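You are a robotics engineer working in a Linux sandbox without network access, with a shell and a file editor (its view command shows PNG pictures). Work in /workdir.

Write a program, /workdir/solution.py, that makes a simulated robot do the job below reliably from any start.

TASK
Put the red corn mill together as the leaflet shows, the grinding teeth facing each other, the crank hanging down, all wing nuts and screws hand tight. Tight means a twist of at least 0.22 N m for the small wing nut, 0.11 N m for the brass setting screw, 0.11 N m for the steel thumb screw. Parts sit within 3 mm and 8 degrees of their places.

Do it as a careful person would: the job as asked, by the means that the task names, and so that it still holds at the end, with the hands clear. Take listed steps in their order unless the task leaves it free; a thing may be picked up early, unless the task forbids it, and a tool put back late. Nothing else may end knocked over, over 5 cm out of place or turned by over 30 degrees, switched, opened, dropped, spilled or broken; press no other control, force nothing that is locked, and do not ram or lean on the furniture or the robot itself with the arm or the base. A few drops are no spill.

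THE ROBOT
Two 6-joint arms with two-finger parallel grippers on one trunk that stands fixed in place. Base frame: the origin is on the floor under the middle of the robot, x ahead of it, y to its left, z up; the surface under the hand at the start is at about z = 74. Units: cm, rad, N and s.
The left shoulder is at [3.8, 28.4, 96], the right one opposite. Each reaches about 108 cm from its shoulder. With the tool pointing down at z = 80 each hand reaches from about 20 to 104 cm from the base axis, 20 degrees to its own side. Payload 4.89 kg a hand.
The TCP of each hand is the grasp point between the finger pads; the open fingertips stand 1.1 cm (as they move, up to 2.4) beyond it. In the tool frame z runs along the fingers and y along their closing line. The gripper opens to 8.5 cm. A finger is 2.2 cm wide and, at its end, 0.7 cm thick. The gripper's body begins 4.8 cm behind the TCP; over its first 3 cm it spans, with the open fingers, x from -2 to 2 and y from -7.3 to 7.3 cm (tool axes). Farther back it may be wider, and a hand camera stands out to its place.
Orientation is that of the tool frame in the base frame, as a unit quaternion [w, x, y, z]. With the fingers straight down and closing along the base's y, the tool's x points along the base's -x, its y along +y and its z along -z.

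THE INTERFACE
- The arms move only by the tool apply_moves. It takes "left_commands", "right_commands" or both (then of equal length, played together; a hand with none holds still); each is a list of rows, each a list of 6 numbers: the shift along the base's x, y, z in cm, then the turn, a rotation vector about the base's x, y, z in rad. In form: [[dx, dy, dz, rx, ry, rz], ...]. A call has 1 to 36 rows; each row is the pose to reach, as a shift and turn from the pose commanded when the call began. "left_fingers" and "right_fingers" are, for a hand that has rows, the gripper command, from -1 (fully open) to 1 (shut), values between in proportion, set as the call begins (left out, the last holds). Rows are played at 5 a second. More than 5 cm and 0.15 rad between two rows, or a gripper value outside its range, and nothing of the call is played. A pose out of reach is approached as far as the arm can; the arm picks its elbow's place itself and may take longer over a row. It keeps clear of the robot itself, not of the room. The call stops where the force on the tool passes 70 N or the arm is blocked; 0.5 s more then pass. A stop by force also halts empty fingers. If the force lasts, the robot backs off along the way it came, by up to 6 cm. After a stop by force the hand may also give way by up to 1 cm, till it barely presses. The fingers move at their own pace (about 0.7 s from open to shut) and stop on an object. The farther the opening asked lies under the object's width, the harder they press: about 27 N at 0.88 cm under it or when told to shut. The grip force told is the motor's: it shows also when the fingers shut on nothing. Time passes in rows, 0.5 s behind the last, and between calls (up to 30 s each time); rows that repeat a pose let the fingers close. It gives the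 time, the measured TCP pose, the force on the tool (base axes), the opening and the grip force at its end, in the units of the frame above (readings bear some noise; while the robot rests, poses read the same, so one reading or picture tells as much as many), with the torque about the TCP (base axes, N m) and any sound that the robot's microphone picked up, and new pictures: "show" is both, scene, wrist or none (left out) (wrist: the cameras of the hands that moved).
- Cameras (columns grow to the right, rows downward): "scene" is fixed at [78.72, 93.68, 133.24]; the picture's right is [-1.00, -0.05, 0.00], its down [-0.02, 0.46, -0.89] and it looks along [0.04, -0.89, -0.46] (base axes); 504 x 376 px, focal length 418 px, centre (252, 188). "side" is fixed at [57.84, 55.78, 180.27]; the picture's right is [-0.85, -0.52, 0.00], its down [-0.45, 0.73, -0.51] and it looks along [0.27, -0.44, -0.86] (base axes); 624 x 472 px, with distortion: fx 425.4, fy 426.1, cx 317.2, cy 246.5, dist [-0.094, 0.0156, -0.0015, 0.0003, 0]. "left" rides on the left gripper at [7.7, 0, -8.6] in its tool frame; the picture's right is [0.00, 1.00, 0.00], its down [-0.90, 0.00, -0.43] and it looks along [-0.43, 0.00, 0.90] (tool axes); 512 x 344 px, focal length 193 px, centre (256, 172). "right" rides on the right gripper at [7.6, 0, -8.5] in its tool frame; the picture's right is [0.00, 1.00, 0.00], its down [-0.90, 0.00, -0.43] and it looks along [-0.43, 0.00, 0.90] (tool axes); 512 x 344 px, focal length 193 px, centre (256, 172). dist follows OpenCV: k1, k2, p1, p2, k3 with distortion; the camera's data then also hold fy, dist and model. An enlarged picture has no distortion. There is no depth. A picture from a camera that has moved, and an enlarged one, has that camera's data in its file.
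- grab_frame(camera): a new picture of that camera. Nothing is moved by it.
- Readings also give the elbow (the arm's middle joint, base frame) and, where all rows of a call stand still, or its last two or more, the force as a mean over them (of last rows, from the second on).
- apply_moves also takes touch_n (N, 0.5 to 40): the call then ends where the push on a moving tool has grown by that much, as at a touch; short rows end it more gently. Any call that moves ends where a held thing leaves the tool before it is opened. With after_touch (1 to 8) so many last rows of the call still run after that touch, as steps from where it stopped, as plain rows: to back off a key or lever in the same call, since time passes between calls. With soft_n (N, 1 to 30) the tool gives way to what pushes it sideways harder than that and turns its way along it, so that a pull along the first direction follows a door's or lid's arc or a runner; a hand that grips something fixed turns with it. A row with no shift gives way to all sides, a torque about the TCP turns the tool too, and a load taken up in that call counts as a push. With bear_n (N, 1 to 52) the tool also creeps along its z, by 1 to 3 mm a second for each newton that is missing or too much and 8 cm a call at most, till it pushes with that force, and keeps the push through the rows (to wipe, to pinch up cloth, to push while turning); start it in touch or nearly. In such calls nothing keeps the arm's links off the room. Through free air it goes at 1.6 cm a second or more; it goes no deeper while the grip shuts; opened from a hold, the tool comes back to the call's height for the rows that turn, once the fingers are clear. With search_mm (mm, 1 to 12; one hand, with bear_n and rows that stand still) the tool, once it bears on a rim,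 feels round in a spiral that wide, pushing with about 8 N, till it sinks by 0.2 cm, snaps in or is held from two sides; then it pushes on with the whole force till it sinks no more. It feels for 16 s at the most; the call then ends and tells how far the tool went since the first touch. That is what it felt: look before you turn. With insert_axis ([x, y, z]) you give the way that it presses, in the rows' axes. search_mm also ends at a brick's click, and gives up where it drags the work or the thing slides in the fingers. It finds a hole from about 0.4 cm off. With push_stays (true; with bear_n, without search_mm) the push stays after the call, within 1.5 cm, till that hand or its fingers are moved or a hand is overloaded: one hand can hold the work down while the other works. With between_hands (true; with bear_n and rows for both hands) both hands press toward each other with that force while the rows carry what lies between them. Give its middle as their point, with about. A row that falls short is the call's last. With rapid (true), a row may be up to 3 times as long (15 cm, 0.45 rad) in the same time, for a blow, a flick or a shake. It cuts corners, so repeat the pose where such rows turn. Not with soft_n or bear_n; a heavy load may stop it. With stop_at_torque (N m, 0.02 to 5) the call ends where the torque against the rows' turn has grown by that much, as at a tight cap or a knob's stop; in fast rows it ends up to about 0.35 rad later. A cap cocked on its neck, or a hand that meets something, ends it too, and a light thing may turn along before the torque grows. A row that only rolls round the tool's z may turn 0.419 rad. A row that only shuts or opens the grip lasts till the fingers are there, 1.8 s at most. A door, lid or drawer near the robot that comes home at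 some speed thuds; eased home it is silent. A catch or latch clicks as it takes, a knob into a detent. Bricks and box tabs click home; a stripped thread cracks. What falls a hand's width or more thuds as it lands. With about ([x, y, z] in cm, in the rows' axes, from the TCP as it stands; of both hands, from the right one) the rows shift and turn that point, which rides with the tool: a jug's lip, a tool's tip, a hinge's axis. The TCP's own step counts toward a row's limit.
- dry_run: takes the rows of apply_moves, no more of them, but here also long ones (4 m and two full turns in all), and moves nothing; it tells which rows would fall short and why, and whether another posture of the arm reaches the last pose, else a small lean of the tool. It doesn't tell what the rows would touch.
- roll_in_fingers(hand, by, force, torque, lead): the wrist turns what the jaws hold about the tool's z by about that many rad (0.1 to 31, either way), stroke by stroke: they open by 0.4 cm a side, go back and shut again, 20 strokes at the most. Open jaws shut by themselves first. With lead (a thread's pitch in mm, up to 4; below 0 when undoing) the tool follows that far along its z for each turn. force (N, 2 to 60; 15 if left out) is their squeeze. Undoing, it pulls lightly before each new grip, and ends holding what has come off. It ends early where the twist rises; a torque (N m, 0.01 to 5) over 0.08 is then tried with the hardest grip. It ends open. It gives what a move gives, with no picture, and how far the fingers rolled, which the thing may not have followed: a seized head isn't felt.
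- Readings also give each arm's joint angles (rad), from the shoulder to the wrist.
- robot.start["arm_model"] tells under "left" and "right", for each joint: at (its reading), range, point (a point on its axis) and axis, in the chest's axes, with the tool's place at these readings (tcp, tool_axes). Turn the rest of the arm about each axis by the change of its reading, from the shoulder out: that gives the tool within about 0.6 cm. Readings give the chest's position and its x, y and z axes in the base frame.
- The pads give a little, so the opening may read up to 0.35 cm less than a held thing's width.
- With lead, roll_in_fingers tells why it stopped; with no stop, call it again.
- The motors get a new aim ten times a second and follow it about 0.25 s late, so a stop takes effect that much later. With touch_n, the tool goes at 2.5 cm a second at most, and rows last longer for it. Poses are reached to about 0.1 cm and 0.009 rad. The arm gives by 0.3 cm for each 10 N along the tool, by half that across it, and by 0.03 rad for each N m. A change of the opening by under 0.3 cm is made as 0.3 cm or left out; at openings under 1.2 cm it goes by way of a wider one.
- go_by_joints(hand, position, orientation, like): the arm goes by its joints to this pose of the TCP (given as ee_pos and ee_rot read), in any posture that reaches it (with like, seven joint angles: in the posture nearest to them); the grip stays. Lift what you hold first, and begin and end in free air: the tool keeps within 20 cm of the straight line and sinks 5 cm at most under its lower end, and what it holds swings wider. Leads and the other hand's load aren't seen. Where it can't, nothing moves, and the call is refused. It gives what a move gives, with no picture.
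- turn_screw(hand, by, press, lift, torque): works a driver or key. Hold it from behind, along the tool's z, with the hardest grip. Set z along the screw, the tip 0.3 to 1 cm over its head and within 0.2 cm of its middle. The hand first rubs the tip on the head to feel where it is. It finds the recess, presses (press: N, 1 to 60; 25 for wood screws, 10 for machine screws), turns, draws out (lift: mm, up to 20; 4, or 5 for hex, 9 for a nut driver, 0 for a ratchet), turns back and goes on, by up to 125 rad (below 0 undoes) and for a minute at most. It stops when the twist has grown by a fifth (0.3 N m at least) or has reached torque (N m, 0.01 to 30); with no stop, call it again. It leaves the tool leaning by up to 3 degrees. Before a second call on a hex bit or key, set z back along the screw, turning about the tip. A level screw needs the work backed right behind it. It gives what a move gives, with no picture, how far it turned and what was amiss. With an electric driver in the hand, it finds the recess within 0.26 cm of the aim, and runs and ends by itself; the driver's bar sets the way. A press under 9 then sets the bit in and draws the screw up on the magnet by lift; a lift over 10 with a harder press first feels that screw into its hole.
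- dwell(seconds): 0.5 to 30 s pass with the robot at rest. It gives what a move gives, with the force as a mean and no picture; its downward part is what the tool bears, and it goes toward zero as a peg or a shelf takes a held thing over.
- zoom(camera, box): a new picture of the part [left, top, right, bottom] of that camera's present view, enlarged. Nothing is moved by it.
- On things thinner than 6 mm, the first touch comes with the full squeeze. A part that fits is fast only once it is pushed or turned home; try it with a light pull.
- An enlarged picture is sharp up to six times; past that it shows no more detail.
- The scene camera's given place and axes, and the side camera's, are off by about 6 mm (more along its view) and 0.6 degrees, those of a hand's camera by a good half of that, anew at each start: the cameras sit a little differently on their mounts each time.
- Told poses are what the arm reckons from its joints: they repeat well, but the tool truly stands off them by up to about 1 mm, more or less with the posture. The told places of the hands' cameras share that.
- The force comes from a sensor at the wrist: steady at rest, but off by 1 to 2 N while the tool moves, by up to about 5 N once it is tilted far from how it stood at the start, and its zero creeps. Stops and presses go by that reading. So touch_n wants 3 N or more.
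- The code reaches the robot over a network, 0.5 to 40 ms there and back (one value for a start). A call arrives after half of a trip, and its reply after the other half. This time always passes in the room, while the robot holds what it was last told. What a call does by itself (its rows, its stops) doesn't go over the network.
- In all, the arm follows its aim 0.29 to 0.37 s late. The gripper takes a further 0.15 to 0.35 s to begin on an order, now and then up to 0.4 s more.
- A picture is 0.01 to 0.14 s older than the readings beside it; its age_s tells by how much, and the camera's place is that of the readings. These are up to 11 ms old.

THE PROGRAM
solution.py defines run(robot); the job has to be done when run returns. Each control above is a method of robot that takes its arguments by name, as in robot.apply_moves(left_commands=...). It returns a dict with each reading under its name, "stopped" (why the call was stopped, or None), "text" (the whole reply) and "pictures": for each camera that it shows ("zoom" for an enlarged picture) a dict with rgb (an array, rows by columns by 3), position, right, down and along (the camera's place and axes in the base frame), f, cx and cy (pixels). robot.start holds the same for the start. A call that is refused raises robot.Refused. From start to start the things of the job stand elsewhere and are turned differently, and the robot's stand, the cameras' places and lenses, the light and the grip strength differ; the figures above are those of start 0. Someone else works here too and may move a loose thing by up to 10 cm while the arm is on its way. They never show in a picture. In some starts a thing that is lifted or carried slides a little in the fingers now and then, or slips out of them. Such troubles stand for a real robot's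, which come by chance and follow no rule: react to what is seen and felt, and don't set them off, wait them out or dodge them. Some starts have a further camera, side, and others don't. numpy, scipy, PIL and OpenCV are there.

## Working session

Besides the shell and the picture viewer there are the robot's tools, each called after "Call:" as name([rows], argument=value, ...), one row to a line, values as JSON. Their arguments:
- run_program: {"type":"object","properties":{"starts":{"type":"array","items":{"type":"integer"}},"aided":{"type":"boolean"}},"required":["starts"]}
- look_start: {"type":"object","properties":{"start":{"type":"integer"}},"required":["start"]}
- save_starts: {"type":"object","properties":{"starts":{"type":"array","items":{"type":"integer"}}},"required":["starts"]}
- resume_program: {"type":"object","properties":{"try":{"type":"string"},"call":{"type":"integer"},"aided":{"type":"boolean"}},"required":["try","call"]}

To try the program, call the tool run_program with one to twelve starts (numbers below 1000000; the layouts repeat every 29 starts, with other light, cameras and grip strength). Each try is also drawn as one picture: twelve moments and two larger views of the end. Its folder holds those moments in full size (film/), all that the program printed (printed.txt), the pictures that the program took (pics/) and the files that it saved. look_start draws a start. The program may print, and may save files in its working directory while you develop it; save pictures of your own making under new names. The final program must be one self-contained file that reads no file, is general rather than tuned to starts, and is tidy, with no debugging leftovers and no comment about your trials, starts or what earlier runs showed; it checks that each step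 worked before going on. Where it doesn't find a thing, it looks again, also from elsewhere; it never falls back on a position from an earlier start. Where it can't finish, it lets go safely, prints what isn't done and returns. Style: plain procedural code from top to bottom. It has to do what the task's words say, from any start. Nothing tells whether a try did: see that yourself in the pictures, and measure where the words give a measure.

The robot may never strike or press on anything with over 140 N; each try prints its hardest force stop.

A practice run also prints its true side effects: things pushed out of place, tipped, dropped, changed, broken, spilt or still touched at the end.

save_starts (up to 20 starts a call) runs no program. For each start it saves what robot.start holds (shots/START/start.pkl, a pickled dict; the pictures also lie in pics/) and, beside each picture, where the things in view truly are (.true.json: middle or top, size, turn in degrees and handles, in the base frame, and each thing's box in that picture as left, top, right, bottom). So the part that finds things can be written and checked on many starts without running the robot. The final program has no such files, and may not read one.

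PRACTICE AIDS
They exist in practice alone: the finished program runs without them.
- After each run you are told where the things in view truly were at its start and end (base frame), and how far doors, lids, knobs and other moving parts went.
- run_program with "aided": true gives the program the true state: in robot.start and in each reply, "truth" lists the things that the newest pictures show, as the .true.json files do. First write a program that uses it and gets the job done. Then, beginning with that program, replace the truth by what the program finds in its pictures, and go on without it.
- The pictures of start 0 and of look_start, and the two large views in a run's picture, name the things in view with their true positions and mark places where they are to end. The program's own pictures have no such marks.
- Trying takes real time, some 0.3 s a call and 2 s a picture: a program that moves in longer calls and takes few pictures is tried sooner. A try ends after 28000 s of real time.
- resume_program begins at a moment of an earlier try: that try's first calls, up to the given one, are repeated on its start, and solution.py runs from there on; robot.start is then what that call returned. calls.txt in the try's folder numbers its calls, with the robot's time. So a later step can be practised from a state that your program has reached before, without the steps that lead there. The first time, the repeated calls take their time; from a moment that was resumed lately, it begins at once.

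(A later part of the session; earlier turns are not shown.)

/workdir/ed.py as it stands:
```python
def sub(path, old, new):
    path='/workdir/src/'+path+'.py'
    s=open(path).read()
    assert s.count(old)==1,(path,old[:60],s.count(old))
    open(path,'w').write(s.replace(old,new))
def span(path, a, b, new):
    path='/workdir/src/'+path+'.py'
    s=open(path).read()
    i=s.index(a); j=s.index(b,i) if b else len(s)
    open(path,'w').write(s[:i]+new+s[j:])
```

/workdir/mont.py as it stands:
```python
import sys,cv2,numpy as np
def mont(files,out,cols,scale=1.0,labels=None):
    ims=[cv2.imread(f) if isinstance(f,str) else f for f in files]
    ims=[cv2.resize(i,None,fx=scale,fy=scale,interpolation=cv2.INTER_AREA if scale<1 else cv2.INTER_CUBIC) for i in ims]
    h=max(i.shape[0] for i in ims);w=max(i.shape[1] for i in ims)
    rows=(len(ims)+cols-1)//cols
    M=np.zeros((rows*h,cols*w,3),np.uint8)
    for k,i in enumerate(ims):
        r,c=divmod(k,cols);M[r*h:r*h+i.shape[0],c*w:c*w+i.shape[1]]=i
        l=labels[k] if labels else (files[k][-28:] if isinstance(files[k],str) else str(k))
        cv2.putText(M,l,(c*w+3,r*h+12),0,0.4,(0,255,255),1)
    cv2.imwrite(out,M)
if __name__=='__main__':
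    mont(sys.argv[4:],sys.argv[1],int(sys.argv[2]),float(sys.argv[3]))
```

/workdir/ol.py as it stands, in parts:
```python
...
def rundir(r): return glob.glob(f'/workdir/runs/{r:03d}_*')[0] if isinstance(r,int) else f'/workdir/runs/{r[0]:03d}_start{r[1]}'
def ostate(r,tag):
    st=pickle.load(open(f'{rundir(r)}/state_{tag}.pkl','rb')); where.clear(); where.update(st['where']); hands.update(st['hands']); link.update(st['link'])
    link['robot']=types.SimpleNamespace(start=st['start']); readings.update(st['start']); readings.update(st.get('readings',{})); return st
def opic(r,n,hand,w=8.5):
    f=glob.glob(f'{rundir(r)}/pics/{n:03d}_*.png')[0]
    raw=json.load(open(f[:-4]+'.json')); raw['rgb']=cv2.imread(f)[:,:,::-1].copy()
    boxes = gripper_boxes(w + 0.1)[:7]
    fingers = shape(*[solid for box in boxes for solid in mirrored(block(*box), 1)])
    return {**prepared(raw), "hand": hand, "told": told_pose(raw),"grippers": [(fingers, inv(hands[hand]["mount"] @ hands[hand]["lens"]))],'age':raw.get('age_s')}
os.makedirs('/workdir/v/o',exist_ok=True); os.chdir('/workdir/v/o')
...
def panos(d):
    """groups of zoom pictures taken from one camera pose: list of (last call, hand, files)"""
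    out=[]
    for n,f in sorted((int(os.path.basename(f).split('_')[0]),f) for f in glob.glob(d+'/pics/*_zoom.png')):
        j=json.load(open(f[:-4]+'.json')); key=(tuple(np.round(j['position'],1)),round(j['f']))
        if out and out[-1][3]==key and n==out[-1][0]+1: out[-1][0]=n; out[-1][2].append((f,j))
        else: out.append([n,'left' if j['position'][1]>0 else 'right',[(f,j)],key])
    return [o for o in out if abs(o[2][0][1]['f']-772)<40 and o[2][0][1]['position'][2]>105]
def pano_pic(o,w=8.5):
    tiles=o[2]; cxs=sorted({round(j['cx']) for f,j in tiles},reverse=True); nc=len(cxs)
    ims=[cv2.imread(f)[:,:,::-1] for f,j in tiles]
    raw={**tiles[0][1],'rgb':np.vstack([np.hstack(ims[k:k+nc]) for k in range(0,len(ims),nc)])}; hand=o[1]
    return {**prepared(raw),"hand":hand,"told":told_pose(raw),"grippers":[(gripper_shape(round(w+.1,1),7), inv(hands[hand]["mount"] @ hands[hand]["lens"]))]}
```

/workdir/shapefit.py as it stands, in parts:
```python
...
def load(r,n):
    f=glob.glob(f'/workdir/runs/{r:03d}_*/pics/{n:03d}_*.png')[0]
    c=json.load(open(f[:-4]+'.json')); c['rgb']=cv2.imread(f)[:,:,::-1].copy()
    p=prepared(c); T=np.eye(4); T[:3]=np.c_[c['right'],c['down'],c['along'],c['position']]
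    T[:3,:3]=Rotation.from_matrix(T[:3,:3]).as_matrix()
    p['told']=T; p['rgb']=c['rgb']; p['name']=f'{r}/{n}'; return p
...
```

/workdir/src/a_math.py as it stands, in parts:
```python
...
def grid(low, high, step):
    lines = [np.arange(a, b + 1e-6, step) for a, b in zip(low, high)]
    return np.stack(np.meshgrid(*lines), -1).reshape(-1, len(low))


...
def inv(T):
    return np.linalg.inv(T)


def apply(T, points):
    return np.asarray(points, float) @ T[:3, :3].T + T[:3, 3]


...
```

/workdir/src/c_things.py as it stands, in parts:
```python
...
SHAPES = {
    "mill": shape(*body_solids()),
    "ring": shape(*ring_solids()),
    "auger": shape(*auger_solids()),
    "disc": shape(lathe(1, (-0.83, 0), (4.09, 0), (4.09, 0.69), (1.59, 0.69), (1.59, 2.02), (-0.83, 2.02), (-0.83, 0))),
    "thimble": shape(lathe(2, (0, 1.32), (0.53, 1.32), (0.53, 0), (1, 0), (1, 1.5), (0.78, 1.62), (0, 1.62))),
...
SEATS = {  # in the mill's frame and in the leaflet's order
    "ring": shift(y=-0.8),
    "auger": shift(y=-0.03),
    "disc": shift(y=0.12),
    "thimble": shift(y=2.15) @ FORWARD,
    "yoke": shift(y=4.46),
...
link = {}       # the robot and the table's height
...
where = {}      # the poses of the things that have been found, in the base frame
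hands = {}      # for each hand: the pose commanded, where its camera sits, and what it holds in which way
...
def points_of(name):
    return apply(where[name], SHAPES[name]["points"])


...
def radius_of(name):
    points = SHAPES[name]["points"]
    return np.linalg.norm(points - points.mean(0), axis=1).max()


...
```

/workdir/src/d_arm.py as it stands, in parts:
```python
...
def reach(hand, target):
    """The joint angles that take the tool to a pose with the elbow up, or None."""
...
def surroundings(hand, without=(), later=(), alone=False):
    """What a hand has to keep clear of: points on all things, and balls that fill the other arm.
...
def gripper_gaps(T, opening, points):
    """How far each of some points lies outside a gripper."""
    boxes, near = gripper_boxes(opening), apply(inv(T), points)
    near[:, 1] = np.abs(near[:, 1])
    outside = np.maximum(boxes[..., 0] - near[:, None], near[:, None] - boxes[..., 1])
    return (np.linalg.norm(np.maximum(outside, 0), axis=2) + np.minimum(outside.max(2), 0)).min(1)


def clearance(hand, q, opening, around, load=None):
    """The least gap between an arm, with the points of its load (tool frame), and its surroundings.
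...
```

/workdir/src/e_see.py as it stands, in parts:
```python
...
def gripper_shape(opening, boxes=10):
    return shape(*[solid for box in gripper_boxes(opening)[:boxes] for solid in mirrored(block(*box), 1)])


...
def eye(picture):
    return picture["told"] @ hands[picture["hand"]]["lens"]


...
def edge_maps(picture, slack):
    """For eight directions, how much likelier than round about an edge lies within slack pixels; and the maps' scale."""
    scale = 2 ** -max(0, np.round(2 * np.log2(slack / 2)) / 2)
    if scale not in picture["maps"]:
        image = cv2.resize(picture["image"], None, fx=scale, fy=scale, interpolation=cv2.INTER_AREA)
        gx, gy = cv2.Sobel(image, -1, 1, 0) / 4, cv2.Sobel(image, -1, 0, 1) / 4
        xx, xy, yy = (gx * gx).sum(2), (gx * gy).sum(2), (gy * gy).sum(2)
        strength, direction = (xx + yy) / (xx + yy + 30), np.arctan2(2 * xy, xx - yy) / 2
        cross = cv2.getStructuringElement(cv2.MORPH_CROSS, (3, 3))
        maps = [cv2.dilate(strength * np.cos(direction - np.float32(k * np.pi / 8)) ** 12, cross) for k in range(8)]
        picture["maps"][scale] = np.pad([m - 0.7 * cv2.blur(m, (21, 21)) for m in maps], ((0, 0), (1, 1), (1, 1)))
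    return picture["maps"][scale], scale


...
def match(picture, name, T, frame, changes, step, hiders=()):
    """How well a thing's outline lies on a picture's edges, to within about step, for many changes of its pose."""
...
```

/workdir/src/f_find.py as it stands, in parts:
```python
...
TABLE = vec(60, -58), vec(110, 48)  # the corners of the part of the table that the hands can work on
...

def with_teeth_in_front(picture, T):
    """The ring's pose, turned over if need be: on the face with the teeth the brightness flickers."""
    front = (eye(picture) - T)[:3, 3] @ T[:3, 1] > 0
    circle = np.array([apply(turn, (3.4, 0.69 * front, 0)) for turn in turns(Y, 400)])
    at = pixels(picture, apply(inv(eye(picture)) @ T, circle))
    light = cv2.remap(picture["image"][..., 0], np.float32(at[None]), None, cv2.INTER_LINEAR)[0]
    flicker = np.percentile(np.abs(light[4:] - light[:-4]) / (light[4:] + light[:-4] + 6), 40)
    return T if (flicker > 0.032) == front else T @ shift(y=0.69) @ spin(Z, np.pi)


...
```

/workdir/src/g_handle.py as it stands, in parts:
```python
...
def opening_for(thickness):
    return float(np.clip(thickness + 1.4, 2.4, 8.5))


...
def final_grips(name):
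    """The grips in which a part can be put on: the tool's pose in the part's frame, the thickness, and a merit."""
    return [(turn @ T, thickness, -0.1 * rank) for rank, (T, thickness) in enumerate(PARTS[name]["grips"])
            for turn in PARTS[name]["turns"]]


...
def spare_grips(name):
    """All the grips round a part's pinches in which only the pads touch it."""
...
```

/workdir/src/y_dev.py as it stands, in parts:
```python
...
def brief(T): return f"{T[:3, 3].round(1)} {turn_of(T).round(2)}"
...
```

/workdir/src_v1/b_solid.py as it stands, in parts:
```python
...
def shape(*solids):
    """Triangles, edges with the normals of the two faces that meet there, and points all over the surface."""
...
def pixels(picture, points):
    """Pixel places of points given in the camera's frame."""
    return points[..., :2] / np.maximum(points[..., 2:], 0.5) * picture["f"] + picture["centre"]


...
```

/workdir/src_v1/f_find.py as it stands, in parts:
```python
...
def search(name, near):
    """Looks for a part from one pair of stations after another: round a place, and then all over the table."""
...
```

View /workdir/v/m.png

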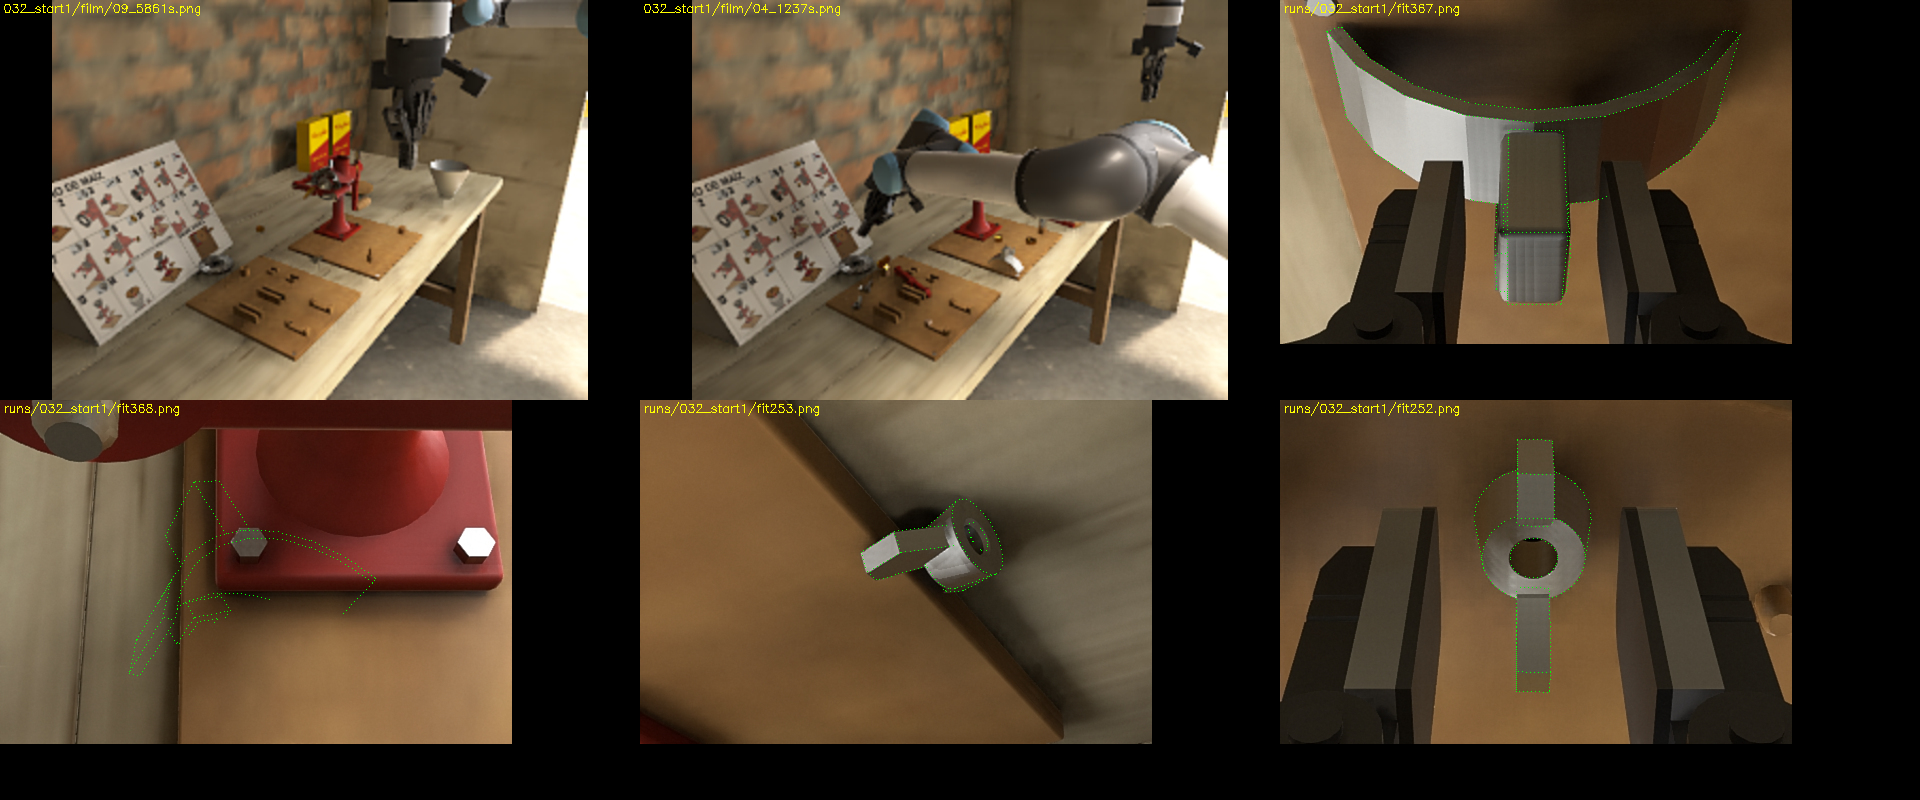

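```bash
cd /workdir; python3 mont.py v/m.png 2 0.4 v/o/n1.png v/o/n2.png
```

```text
(no output)
```

View /workdir/v/m.png

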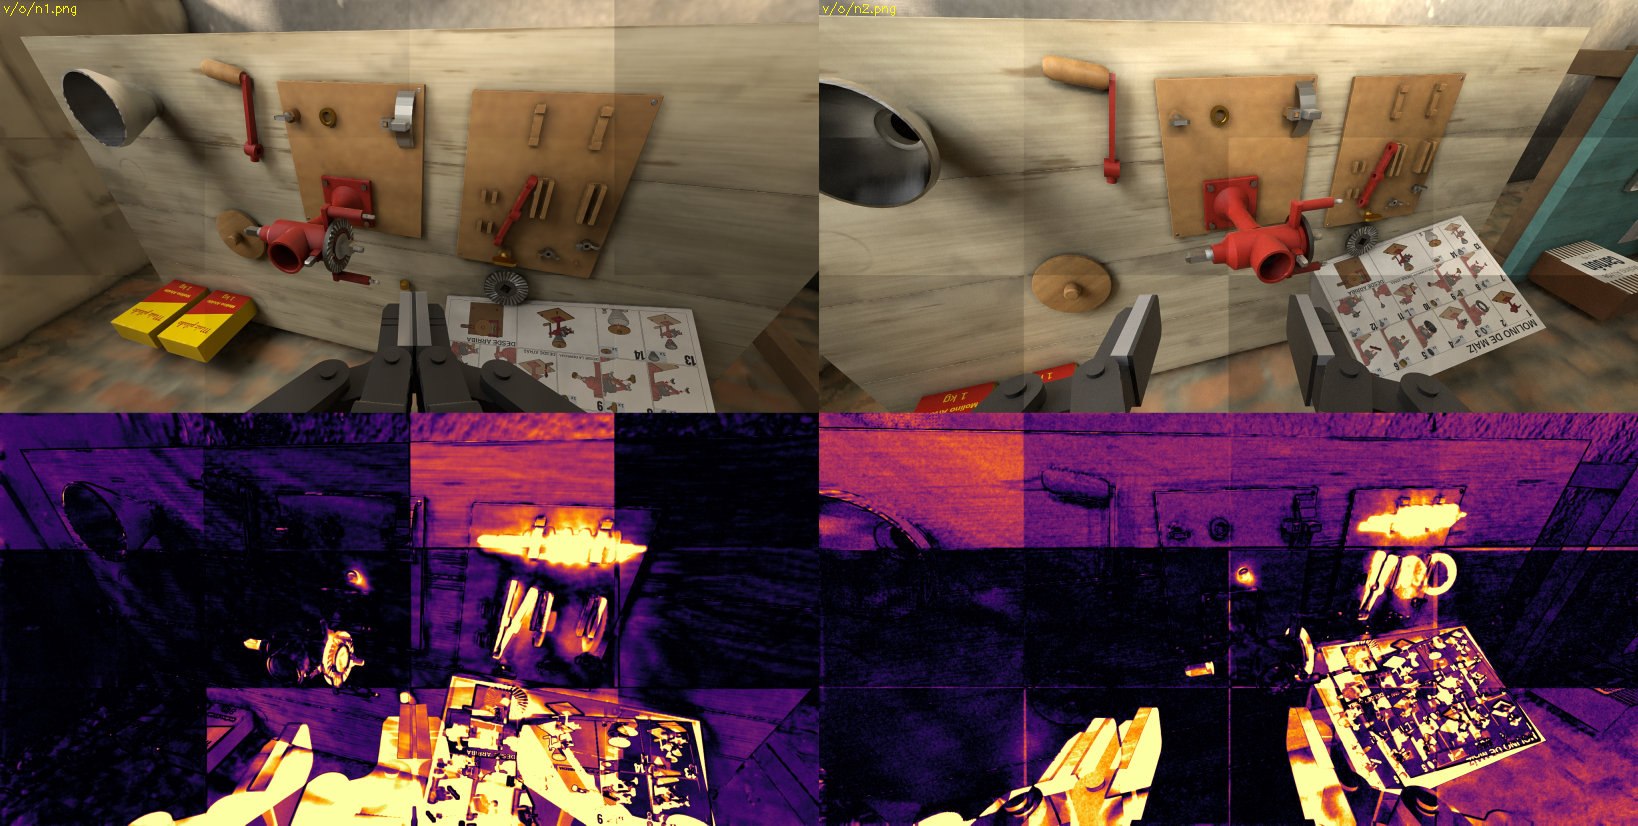

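```bash
cd /workdir; python3 - <<'EOF'
import glob,json
for s in range(0,20):
    fs=glob.glob(f'/workdir/shots/{s}/pics/*.true.json')+glob.glob(f'/workdir/shots/{s}/*.true.json')
    seen={}
    for f in fs:
        j=json.load(open(f)); 
        for t in (j if isinstance(j,list) else j.get('things',[])): seen[t['name']]=t
    if s==0: print(list(seen))
    print(s,[(n[:14],t.get('centre'),t.get('yaw'),t.get('size') if s==0 else '') for n,t in seen.items() if any(w in n for w in('leaflet','carton','bag','pack','box'))])
EOF
cat > t2.py <<'EOF'
exec(open('/workdir/ol.py').read())
import time
def why(run,tag,name):
    ostate(run,tag); print('==',run,tag,name,brief(where[name]),'missing',[n for n in SEATS if n not in where])
    for hand in hands:
        around=surroundings(hand,[name],alone=True); res=[]
        for g in spare_grips(name)+final_grips(name):
            T=where[name]@g[0]
            if T[2,2]>=0.2: continue
            q=reach(hand,T)
            if q is None: res.append((-99,0,0)); continue
            op=opening_for(g[1]); gap=min(clearance(hand,q,g[1],around),clearance(hand,q,op,around))
            res.append((gap,g,q))
        res.sort(key=lambda r:-r[0]); print(hand,len(res),sum(r[0]>-99 for r in res))
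        for gap,g,q in res[:2]:
            if gap==-99: break
            T=where[name]@g[0]
            near={n:gripper_gaps(T,opening_for(g[1]),points_of(n)).min() for n in where if n!=name}
            n=min(near,key=near.get); print('   ',round(gap,2),g[1],T[:3,2].round(2),n,round(near[n],2),q.round(2))
why((32,14),'trouble361','thimble'); why((32,14),'trouble564','first wing nut'); why((32,1),'trouble430','disc'); why((32,1),'trouble1698','second wing nut')
EOF
ls runs/032_start14/state_trouble8[5-9]* runs/032_start1/state_trouble4[23]*; python3 t2.py
```

```text
['notched grinding ring', 'feed auger', 'hubbed grinding disc', 'brass thrust thimble', 'bridge yoke', 'brass shaft collar', 'mill crank', 'arched plate guard', 'funnel hopper', 'wooden hopper cover', 'small wing nut', 'brass setting screw', 'steel thumb screw']
0 []
1 []
2 []
3 []
4 []
5 []
6 []
7 []
8 []
9 []
10 []
11 []
12 []
13 []
14 []
15 []
16 []
17 []
18 []
19 []
runs/032_start1/state_trouble430.pkl
runs/032_start14/state_trouble864.pkl
== (32, 14) trouble361 thimble [81.1  0.4 75. ] [-0.    0.   -0.03] missing []
left 2940 1608
    0.46 2 [ 0.34 -0.62 -0.71] board 0.52 [ 0.17  0.99  1.44  2.99  0.98 -0.73]
    0.46 2 [ 0.34 -0.62 -0.71] board 0.52 [ 0.17  0.99  1.44  2.99  0.98 -0.73]
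right 2940 1540
    0.46 2 [ 0.34 -0.62 -0.71] board 0.52 [0.58 1.27 0.63 1.83 2.35 1.68]
    0.46 2 [ 0.34 -0.62 -0.71] board 0.52 [0.58 1.27 0.63 1.83 2.35 1.68]
== (32, 14) trouble564 first wing nut [83.6 31.3 75.7] [-1.63 -0.61  0.53] missing []
left 470 238
    -0.09 3.4 [ 0.09 -0.1  -0.99] disc holder -0.09 [-0.08  0.86  1.35  2.29  1.46 -0.94]
    -0.09 3.4 [ 0.09 -0.1  -0.99] disc holder -0.09 [-0.08  0.86  1.35  2.29  1.46  2.21]
right 470 0
== (32, 1) trouble430 disc [99.1 25.6 76. ] [-1.56  0.23 -0.21] missing []
left 2112 566
    -0.58 8.18 [ 0.67 -0.2  -0.72] backdrop -0.53 [-0.03  1.17  1.13  3.04  1.36  2.93]
    -0.58 8.18 [ 0.67 -0.2  -0.72] backdrop -0.53 [-0.03  1.17  1.13  3.04  1.36 -0.22]
right 2112 0
== (32, 1) trouble1698 second wing nut [81.8 10.1 74.9] [ 0.63 -2.02  2.14] missing []
left 362 204
    -0.34 3.4 [-0.37 -0.09 -0.92] board -0.01 [ 0.2   1.37  0.23  1.25  1.41 -1.2 ]
    -0.34 3.4 [-0.37 -0.09 -0.92] board -0.01 [0.2  1.37 0.23 1.25 1.41 1.94]
right 362 136
    -4.06 3.4 [-0.3   0.92 -0.25] board -1.79 [0.15 1.44 0.51 1.41 0.3  1.42]
    -4.06 3.4 [-0.3   0.92 -0.25] board -1.79 [0.15 1.44 0.51 1.41 0.3  1.42]
```

```bash
cd /workdir; cp -r src src_v2; cat > t1.py <<'EOF'
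exec(open('/workdir/ol.py').read())
for s in (1,14):
    d=rundir((32,s)); ostate((32,s),'ring')
    print(s,[(o[0],o[1][0],len(o[2]),int(o[3][0][0])) for o in panos(d) if len(o[2])>=12])
    L=open(d+'/log.txt').read().split('\n')
    calls=[l.split() for l in open(d+'/calls.txt')]
    z=[int(c[0]) for c in calls if c[-1]=='zoom']; f=sorted(int(os.path.basename(f).split('_')[0]) for f in glob.glob(d+'/pics/*_zoom.png'))
    m=dict(zip(f,z)); print(len(z),len(f),[m[o[0]] for o in panos(d) if len(o[2])>=12 and o[1]=='right'])
    print(sorted(int(os.path.basename(f)[13:-4]) for f in glob.glob(d+'/state_trouble*')))
EOF
python3 t1.py | tr -d "'" | sed 's/, /,/g'; grep -n "closest [a-z ]* \[" v/l1.txt | awk '{print $2,$3,$4,$5,$6,$7,$8,$9}' | tr '\n' ';' | cut -c1-2500
```

```text
1 [(14,l,12,61),(26,r,12,61),(299,l,12,61),(311,r,12,61),(353,l,12,82),(365,r,12,82),(405,l,16,72),(417,r,12,71),(447,l,12,61),(459,r,12,61),(610,l,12,61),(622,r,12,61),(682,r,12,82),(730,l,16,72),(742,r,12,71),(769,l,12,61),(781,r,12,61),(807,l,12,82),(819,r,12,82),(849,l,16,72),(861,r,12,71),(886,l,12,61),(898,r,12,61),(924,l,12,82),(936,r,12,82),(995,r,12,61),(1057,l,12,61),(1069,r,12,61),(1132,l,12,61),(1144,r,12,61),(1203,l,12,61),(1215,r,12,61),(1262,l,12,82),(1329,r,12,71),(1354,l,12,61),(1366,r,12,61),(1390,l,12,82),(1402,r,12,82),(1432,l,16,72),(1444,r,12,71),(1505,l,12,82),(2416,l,12,82),(2428,r,12,82),(2458,l,16,72),(2470,r,12,71),(2499,l,12,61),(2511,r,12,61),(2531,l,12,82),(2543,r,12,82),(2582,r,12,71),(2597,l,12,61),(2609,r,12,61),(2648,r,12,82),(2675,l,16,72),(2687,r,12,71),(2708,l,12,61),(2759,r,12,82),(2787,l,16,72),(2799,r,12,71),(2814,l,12,61),(2851,l,12,82),(2863,r,12,82),(2906,r,12,71),(2934,l,12,61),(2946,r,12,61),(3037,l,12,82),(3049,r,12,82),(3089,l,16,72),(3101,r,12,71),(3237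,l,12,61),(3249,r,12,61)]
1851 1851 [26,276,328,378,418,574,632,691,729,767,808,845,882,940,1013,1087,1157,1269,1306,1342,1383,2356,2398,2438,2470,2509,2536,2574,2613,2685,2724,2788,2831,2870,2973,3024,3172]
[66,154,242,390,430,442,454,466,478,490,501,514,531,702,818,893,967,1043,1111,1279,1393,1462,1467,1496,1569,1685,1698,1717,1736,1749,1767,1786,1799,1818,1831,1848,2001,2061,2144,2275,2291,2410,2509,2618,2724,2842,2875,2895,3033,3036,3054,3072,3090,3108,3127,3177,3195,3213,3232]
14 [(14,l,12,61),(77,l,12,60),(89,r,12,61),(789,l,12,61),(844,l,12,82),(856,r,12,82),(915,r,12,71),(960,r,12,60),(1007,l,12,61),(1019,r,12,61),(1054,l,12,60),(1113,l,12,60),(1125,r,12,61),(1158,l,12,82),(1228,r,12,61),(1287,l,12,61),(1299,r,12,60),(1349,l,12,61),(1361,r,12,60),(1408,l,12,60),(1420,r,12,61),(1792,l,12,61),(1804,r,12,61),(1867,l,12,61),(1879,r,12,60),(1924,l,12,60),(1936,r,12,61),(1982,l,12,81),(1994,r,12,82)]
1007 1007 [78,800,858,902,960,1064,1166,1235,1297,1355,1735,1809,1865,1923]
[99,191,282,348,361,373,385,397,409,446,462,465,467,487,549,564,578,593,608,623,637,651,666,681,696,864,922,974,1026,1128,1198,1255,1317,1369,1387,1446,1472,1550,1604,1654,1665,1676,1680,1696,1760,1775,1832,1942]
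#52 closest ring [80.5 34.4 79.1] [-0. 0.;#84 closest ring [85.2 2.5 79.1] [-0. 0.11;#169 closest auger [74. 28.2 77. ] [;#430 closest disc [99.1 25.6 76. ] [-1.56;#442 closest disc [99.1 25.6 76. ] [-1.57;#454 closest disc [99.1 25.6 76. ] [-1.57;#466 closest disc [99.1 25.6 76. ] [-1.57;#478 closest disc [99.1 25.6 76.1] [-1.57 0.22;#490 closest disc [99.1 25.6 76. ] [-1.56;#501 closest disc [99.1 25.6 76.1] [-1.54 0.23;#514 closest disc [99.1 25.6 76. ] [-1.57;#893 closest thimble [79.4 26.2 75. ] [-1.09;#967 closest thimble [85.3 24.2 75. ] [;#1039 closest thimble [92.7 23.5 76.7] [-0.27 1.56;#1111 closest thimble [84.7 22.8 75. ] [-1.16;#1462 closest thimble [85.1 24.3 75.1] [ 1.28;#1481 closest yoke [83.4 24.2 76.1] [-0. 0.;#1509 closest yoke [82.8 12.3 74.9] [-0.01 -2.2;#1584 closest first wing nut [76.8 17.7 75.;#1698 closest second wing nut [81.8 10.1 74.9];#1717 closest second wing nut [81.9 10.1 74.9];#1736 closest second wing nut [81.8 10.1 74.9];#1749 closest second wing nut [81.8 10.1 74.9];#1767 closest second wing nut [81.8 10.1 74.9];#1786 closest second wing nut [81.8 10.1 74.9];#1799 closest second wing nut [81.9 10.1 74.9];#1818 closest second wing nut [81.9 10.1 74.9];#1831 closest second wing nut [81.8 10.1 74.9];#1863 closest setting screw [93.6 23.2 76.2] [-0.45;#2016 closest collar [77.4 -0.8 75.1] [ 0.01;#2076 closest crank [ 89.1 -27. 75.4] [;#2159 closest thumb screw [ 73.7 -13.1 76.;#2875 closest guard [99.5 44.8 74.7] [ 1.38;#2895 closest guard [101.7 46.3 76.3] [-0.08 -0.16;#3054 closest hopper [ 70. -47.7 74.1] [;#3072 closest hopper [ 70. -47.8 74.1] [;#3090 closest hopper [ 70. -47.7 74.1] [;#3108 closest hopper [ 70. -47.8 74.1] [;#3127 closest hopper [ 69.9 -47.9 74.1] [-0.01;#3177 closest hopper [ 70. -47.8 74.2] [-0.;#3195 closest hopper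 [ 70. -47.7 74.1] [;#3213 closest hopper [ 70. -47.7 74.1] [;#3232 closest hopper [ 70. -47.8 74.2] [-0.;
```

```bash
cd /workdir; cat > e1.py <<'EOF'
from ed import *
sub('e_see','''        picture["maps"][scale] = np.pad([m - 0.7 * cv2.blur(m, (21, 21)) for m in maps], ((0, 0), (1, 1), (1, 1)))
''','''        maps = np.pad([m - 0.7 * cv2.blur(m, (21, 21)) for m in maps], ((0, 0), (1, 1), (1, 1)))
        if "known" in picture:
            maps -= np.maximum(edge_maps(picture["known"], slack)[0], 0)
        picture["maps"][scale] = maps
''')
sub('e_see','''    """For eight directions, how much likelier than round about an edge lies within slack pixels; and the maps' scale."""
''','''    """For eight directions, how much likelier than round about an edge lies within slack pixels; and the maps' scale.

    Edges that are known to belong to other things do not count."""
''')
sub('f_find','''def with_teeth_in_front(''','''def note_known(picture, earlier):
    """Notes what is known in a picture: all that an earlier one from the same place shows, the parts and the hands."""
    view, image = inv(eye(picture)), np.zeros_like(picture["image"])
    if earlier:
        corners = [(x, y, link["table"] + 1) for x in (70, 95) for y in (-20, 20)]
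        at = [np.float32(pixels(p, apply(inv(eye(p)), corners))) for p in (earlier, picture)]
        image = cv2.warpPerspective(earlier["image"], cv2.getPerspectiveTransform(*at), image.shape[1::-1])
    covered = np.zeros(image.shape[:2], np.uint8)
    for form, seen in picture["grippers"] + [(SHAPES[name], view @ where[name]) for name in SEATS if name in where]:
        for triangle in pixels(picture, apply(seen, form["triangles"])):
            cv2.fillConvexPoly(covered, np.int32(triangle), 1)
    covered = cv2.dilate(covered, np.ones((15, 15))) > 0
    image[covered] = picture["image"][covered]
    picture["known"] = {"image": image, "maps": {}}


def fresh_places(name, pictures, count):
    """The places on the table and on the mill at which the pictures agree in showing unknown edges, best first."""
    mill = np.concatenate([points_of(thing)[::4] for thing in where if thing in (*SEATS, "mill")])
    places = np.r_[np.pad(grid(*TABLE, 0.7), ((0, 0), (0, 1)), constant_values=link["table"] + 1.5),
                   mill[mill[:, 2] > link["table"] + 12] + Z]
    scores = np.zeros(len(places))
    for picture in pictures:
        maps, scale = edge_maps(picture, 4)
        blur = min(radius_of(name), 5) * picture["f"] * scale / 90
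        fresh = cv2.GaussianBlur(np.maximum(maps.max(0) - 0.25, 0), (0, 0), blur)
        at = np.float32(pixels(picture, apply(inv(eye(picture)), places)) * scale + 1)
        scores += np.sqrt(cv2.remap(fresh, at[None], None, cv2.INTER_LINEAR)[0])
    best = []
    for _ in range(count):
        best.append(places[scores.argmax()])
        print("  fresh", best[-1].round(1), (scores.max() / len(pictures)).round(3))
        scores[np.linalg.norm(places - best[-1], axis=1) < 2.5 + radius_of(name) / 2] = -1
    return best


def with_teeth_in_front(''')
EOF
python3 e1.py; cat > t1.py <<'EOF'
exec(open('/workdir/ol.py').read())
PP={s:{o[0]:o for o in panos(rundir((32,s)))} for s in (1,14)}
cases=[(1,'trouble242','disc',[(299,14,3),(311,26,8.5)]),(1,'trouble531','thimble',[(610,14,0),(622,26,8.5),(807,353,0),(819,365,8.5)]),
(1,'trouble2275','guard',[(2499,14,0),(2511,26,2),(2531,353,0),(2543,365,2)]),(14,'trouble696','second wing nut',[(1007,77,0),(1019,89,8.5)]),(14,'trouble1680','crank',[(1792,77,0),(1804,89,3)])]
for k,(s,tag,name,prs) in enumerate(cases):
    ostate((32,s),tag); where.pop(name); print('==',s,name); t0=time.time()
    pics=[]
    for a,b,w in prs:
        p=pano_pic(PP[s][a],w); p['grippers']+=[(gripper_shape(8.6,7),p['grippers'][0][1])]; note_known(p,pano_pic(PP[s][b])); pics.append(p)
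    fresh_places(name,pics,6); print(time.time()-t0)
    m=edge_maps(pics[0],4)[0].max(0)[1:-1,1:-1]
    cv2.imwrite(f'n{k}.png',np.vstack([cv2.resize(pics[0]['rgb'][:,:,::-1],m.shape[::-1]),cv2.applyColorMap(np.uint8(np.clip(m*255,0,255)),cv2.COLORMAP_INFERNO)]))
EOF
python3 t1.py | tr '\n' ' ' | sed 's/==/\n==/g; s/  fresh//g'; python3 mont.py v/m.png 3 0.6 v/o/n2.png v/o/n3.png v/o/n4.png
```

```text
== 1 disc  [100.6  26.7  75.5] 0.412  [102.7  47.   75.5] 0.406  [107.6  47.7  75.5] 0.375  [100.6  42.8  75.5] 0.367  [104.8  28.8  75.5] 0.36  [96.4 24.6 75.5] 0.358 2.292983293533325 
== 1 thimble  [104.1   4.3  75.5] 0.341  [109.7  24.6  75.5] 0.326  [78.2 26.  75.5] 0.303  [90.9  4.9 91.3] 0.299  [106.2  26.   75.5] 0.284  [103.4  47.7  75.5] 0.27 4.006028890609741 
== 1 guard  [103.4  47.7  75.5] 0.199  [104.8  40.7  75.5] 0.194  [109.7  25.3  75.5] 0.193  [103.4   5.   75.5] 0.188  [109.   47.7  75.5] 0.182  [99.9 43.5 75.5] 0.178 3.809065818786621 
== 14 second wing nut  [71.9 33.  75.3] 0.33  [71.9 25.3 75.3] 0.31  [78.2 35.8 75.3] 0.302  [68.4 33.  75.3] 0.298  [78.2 44.2 75.3] 0.269  [78.2 28.8 75.3] 0.263 2.025315523147583 
== 14 crank  [78.2 35.8 75.3] 0.298  [81.  42.8 75.3] 0.279  [71.2 33.  75.3] 0.226  [80.3 28.8 75.3] 0.213  [71.2 25.3 75.3] 0.199  [86.6 47.7 75.3] 0.193 2.042126417160034 
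```

View /workdir/v/m.png

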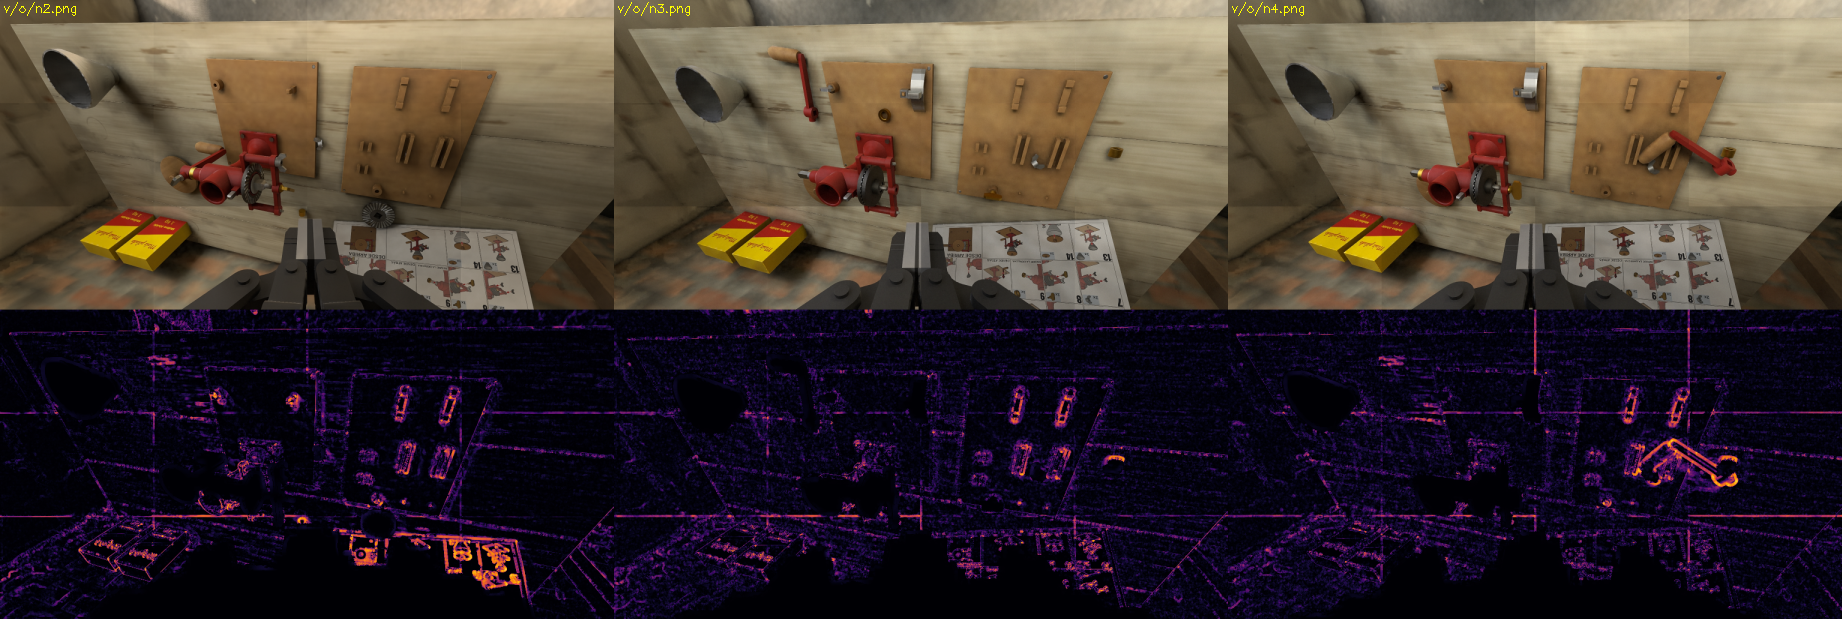

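```bash
cd /workdir; python3 - <<'EOF'
import glob,re,collections
R=collections.defaultdict(list)
for f in sorted(glob.glob('runs/0[23]*/log.txt')):
    if int(f[5:8])<28: continue
    L=open(f).read().split('\n')
    for a,b in zip(L,L[1:]):
        m=re.match(r'\s*#(\d+) closest ([a-z ]+) \[(.*?)\]',a)
        if m and 'found' in b:
            v=list(map(float,re.search(r'found \[(.*?)\]',b).group(1).split()))
            R[m.group(2)].append(f"{sum(v[:2])/2+v[2]:.2f}/{min(v[:2]):.2f}@{','.join(str(round(float(x))) for x in m.group(3).split()[:2])}")
for k,v in R.items(): print(k,' '.join(v))
EOF
```

```text
ring 1.27/0.86@80,34 1.19/0.72@80,34 1.29/0.90@80,34 1.27/0.85@81,34 1.28/0.84@80,35 1.30/0.89@80,34 1.36/0.89@85,2 1.17/0.77@80,35 1.23/0.83@85,10
collar 1.31/0.78@79,-8 1.37/0.83@79,-10 1.40/0.89@77,-1 1.33/0.88@76,-12
cover 1.23/0.78@98,-26
auger 1.18/0.81@74,28 1.19/0.79@72,17
disc 1.05/0.75@99,26 0.92/0.64@99,26 1.00/0.69@99,26 1.00/0.69@99,26 0.99/0.70@99,26 1.03/0.74@99,26 0.90/0.64@99,26 1.08/0.73@99,26 1.30/0.89@84,16
thimble 0.94/0.46@79,26 0.96/0.47@85,24 0.97/0.38@93,24 1.05/0.52@85,23 0.99/0.54@85,24 1.40/0.85@81,0 1.39/0.85@81,0 1.40/0.84@81,0 1.40/0.86@81,0 1.41/0.87@81,0 1.39/0.86@81,0
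yoke 1.11/0.73@83,24 1.26/0.70@83,12 1.25/0.85@78,18
first wing nut 1.33/0.85@77,18 1.29/0.81@84,31 1.27/0.80@84,31 1.44/0.90@84,31 1.42/0.88@84,31 1.37/0.86@84,31 1.44/0.91@84,31 1.28/0.80@84,31 1.44/0.91@84,31 1.29/0.80@84,31
second wing nut 1.22/0.78@82,10 1.20/0.81@82,10 1.19/0.80@82,10 1.21/0.84@82,10 1.26/0.84@82,10 1.20/0.80@82,10 1.23/0.82@82,10 1.19/0.80@82,10 1.21/0.81@82,10 0.78/0.54@102,-9 0.80/0.55@102,-9 0.76/0.53@102,-9 0.76/0.50@102,-9 0.85/0.57@102,-9 0.85/0.57@102,-9 0.76/0.53@102,-9 0.79/0.55@102,-9 0.79/0.54@102,-9
setting screw 1.26/0.67@94,23 1.30/0.73@83,13 1.34/0.72@85,5
crank 1.26/0.80@89,-27 1.19/0.72@100,-16 1.00/0.62@100,33 0.84/0.53@94,20 0.76/0.40@94,24 0.91/0.58@94,29 0.77/0.46@104,18
thumb screw 1.21/0.74@74,-13
guard 0.91/0.45@100,45 0.83/0.58@102,46
hopper 1.08/0.68@70,-48 1.10/0.68@70,-48 1.08/0.66@70,-48 1.09/0.68@70,-48 1.12/0.70@70,-48 1.10/0.67@70,-48 1.06/0.66@70,-48 1.07/0.67@70,-48 0.97/0.46@70,-48
```

```bash
cd /workdir; grep -n "fit second wing nut at \[102" v/l14.txt | head -2 | cut -c1-160;  grep -n "fit disc at \[99" v/l1.txt | head -2 | cut -c1-160; d=runs/032_start14; e=runs/032_start1; python3 mont.py v/m.png 3 1.0 $d/fit173.png $d/fit174.png $d/fit175.png $e/fit078.png $e/fit079.png $d/fit133.png
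```

```text
434: #1209 fit second wing nut at [102.84 -16.91 74.67] moved [0. 0. 0.] 0.000 found [0] [210]
449: #1266 fit second wing nut at [102.1 -16.16 75.68] moved [0. 0. 0.] 0.000 found [0] [216]
135: #430 fit disc at [99.08 25.59 76.02] moved [-0. -0. -0.] 0.000 found [0.75 0.78 0.29] [79]
142: #442 fit disc at [99.08 25.6 76.04] moved [-0. -0. -0.] 0.000 found [0.69 0.64 0.25] [81]
```

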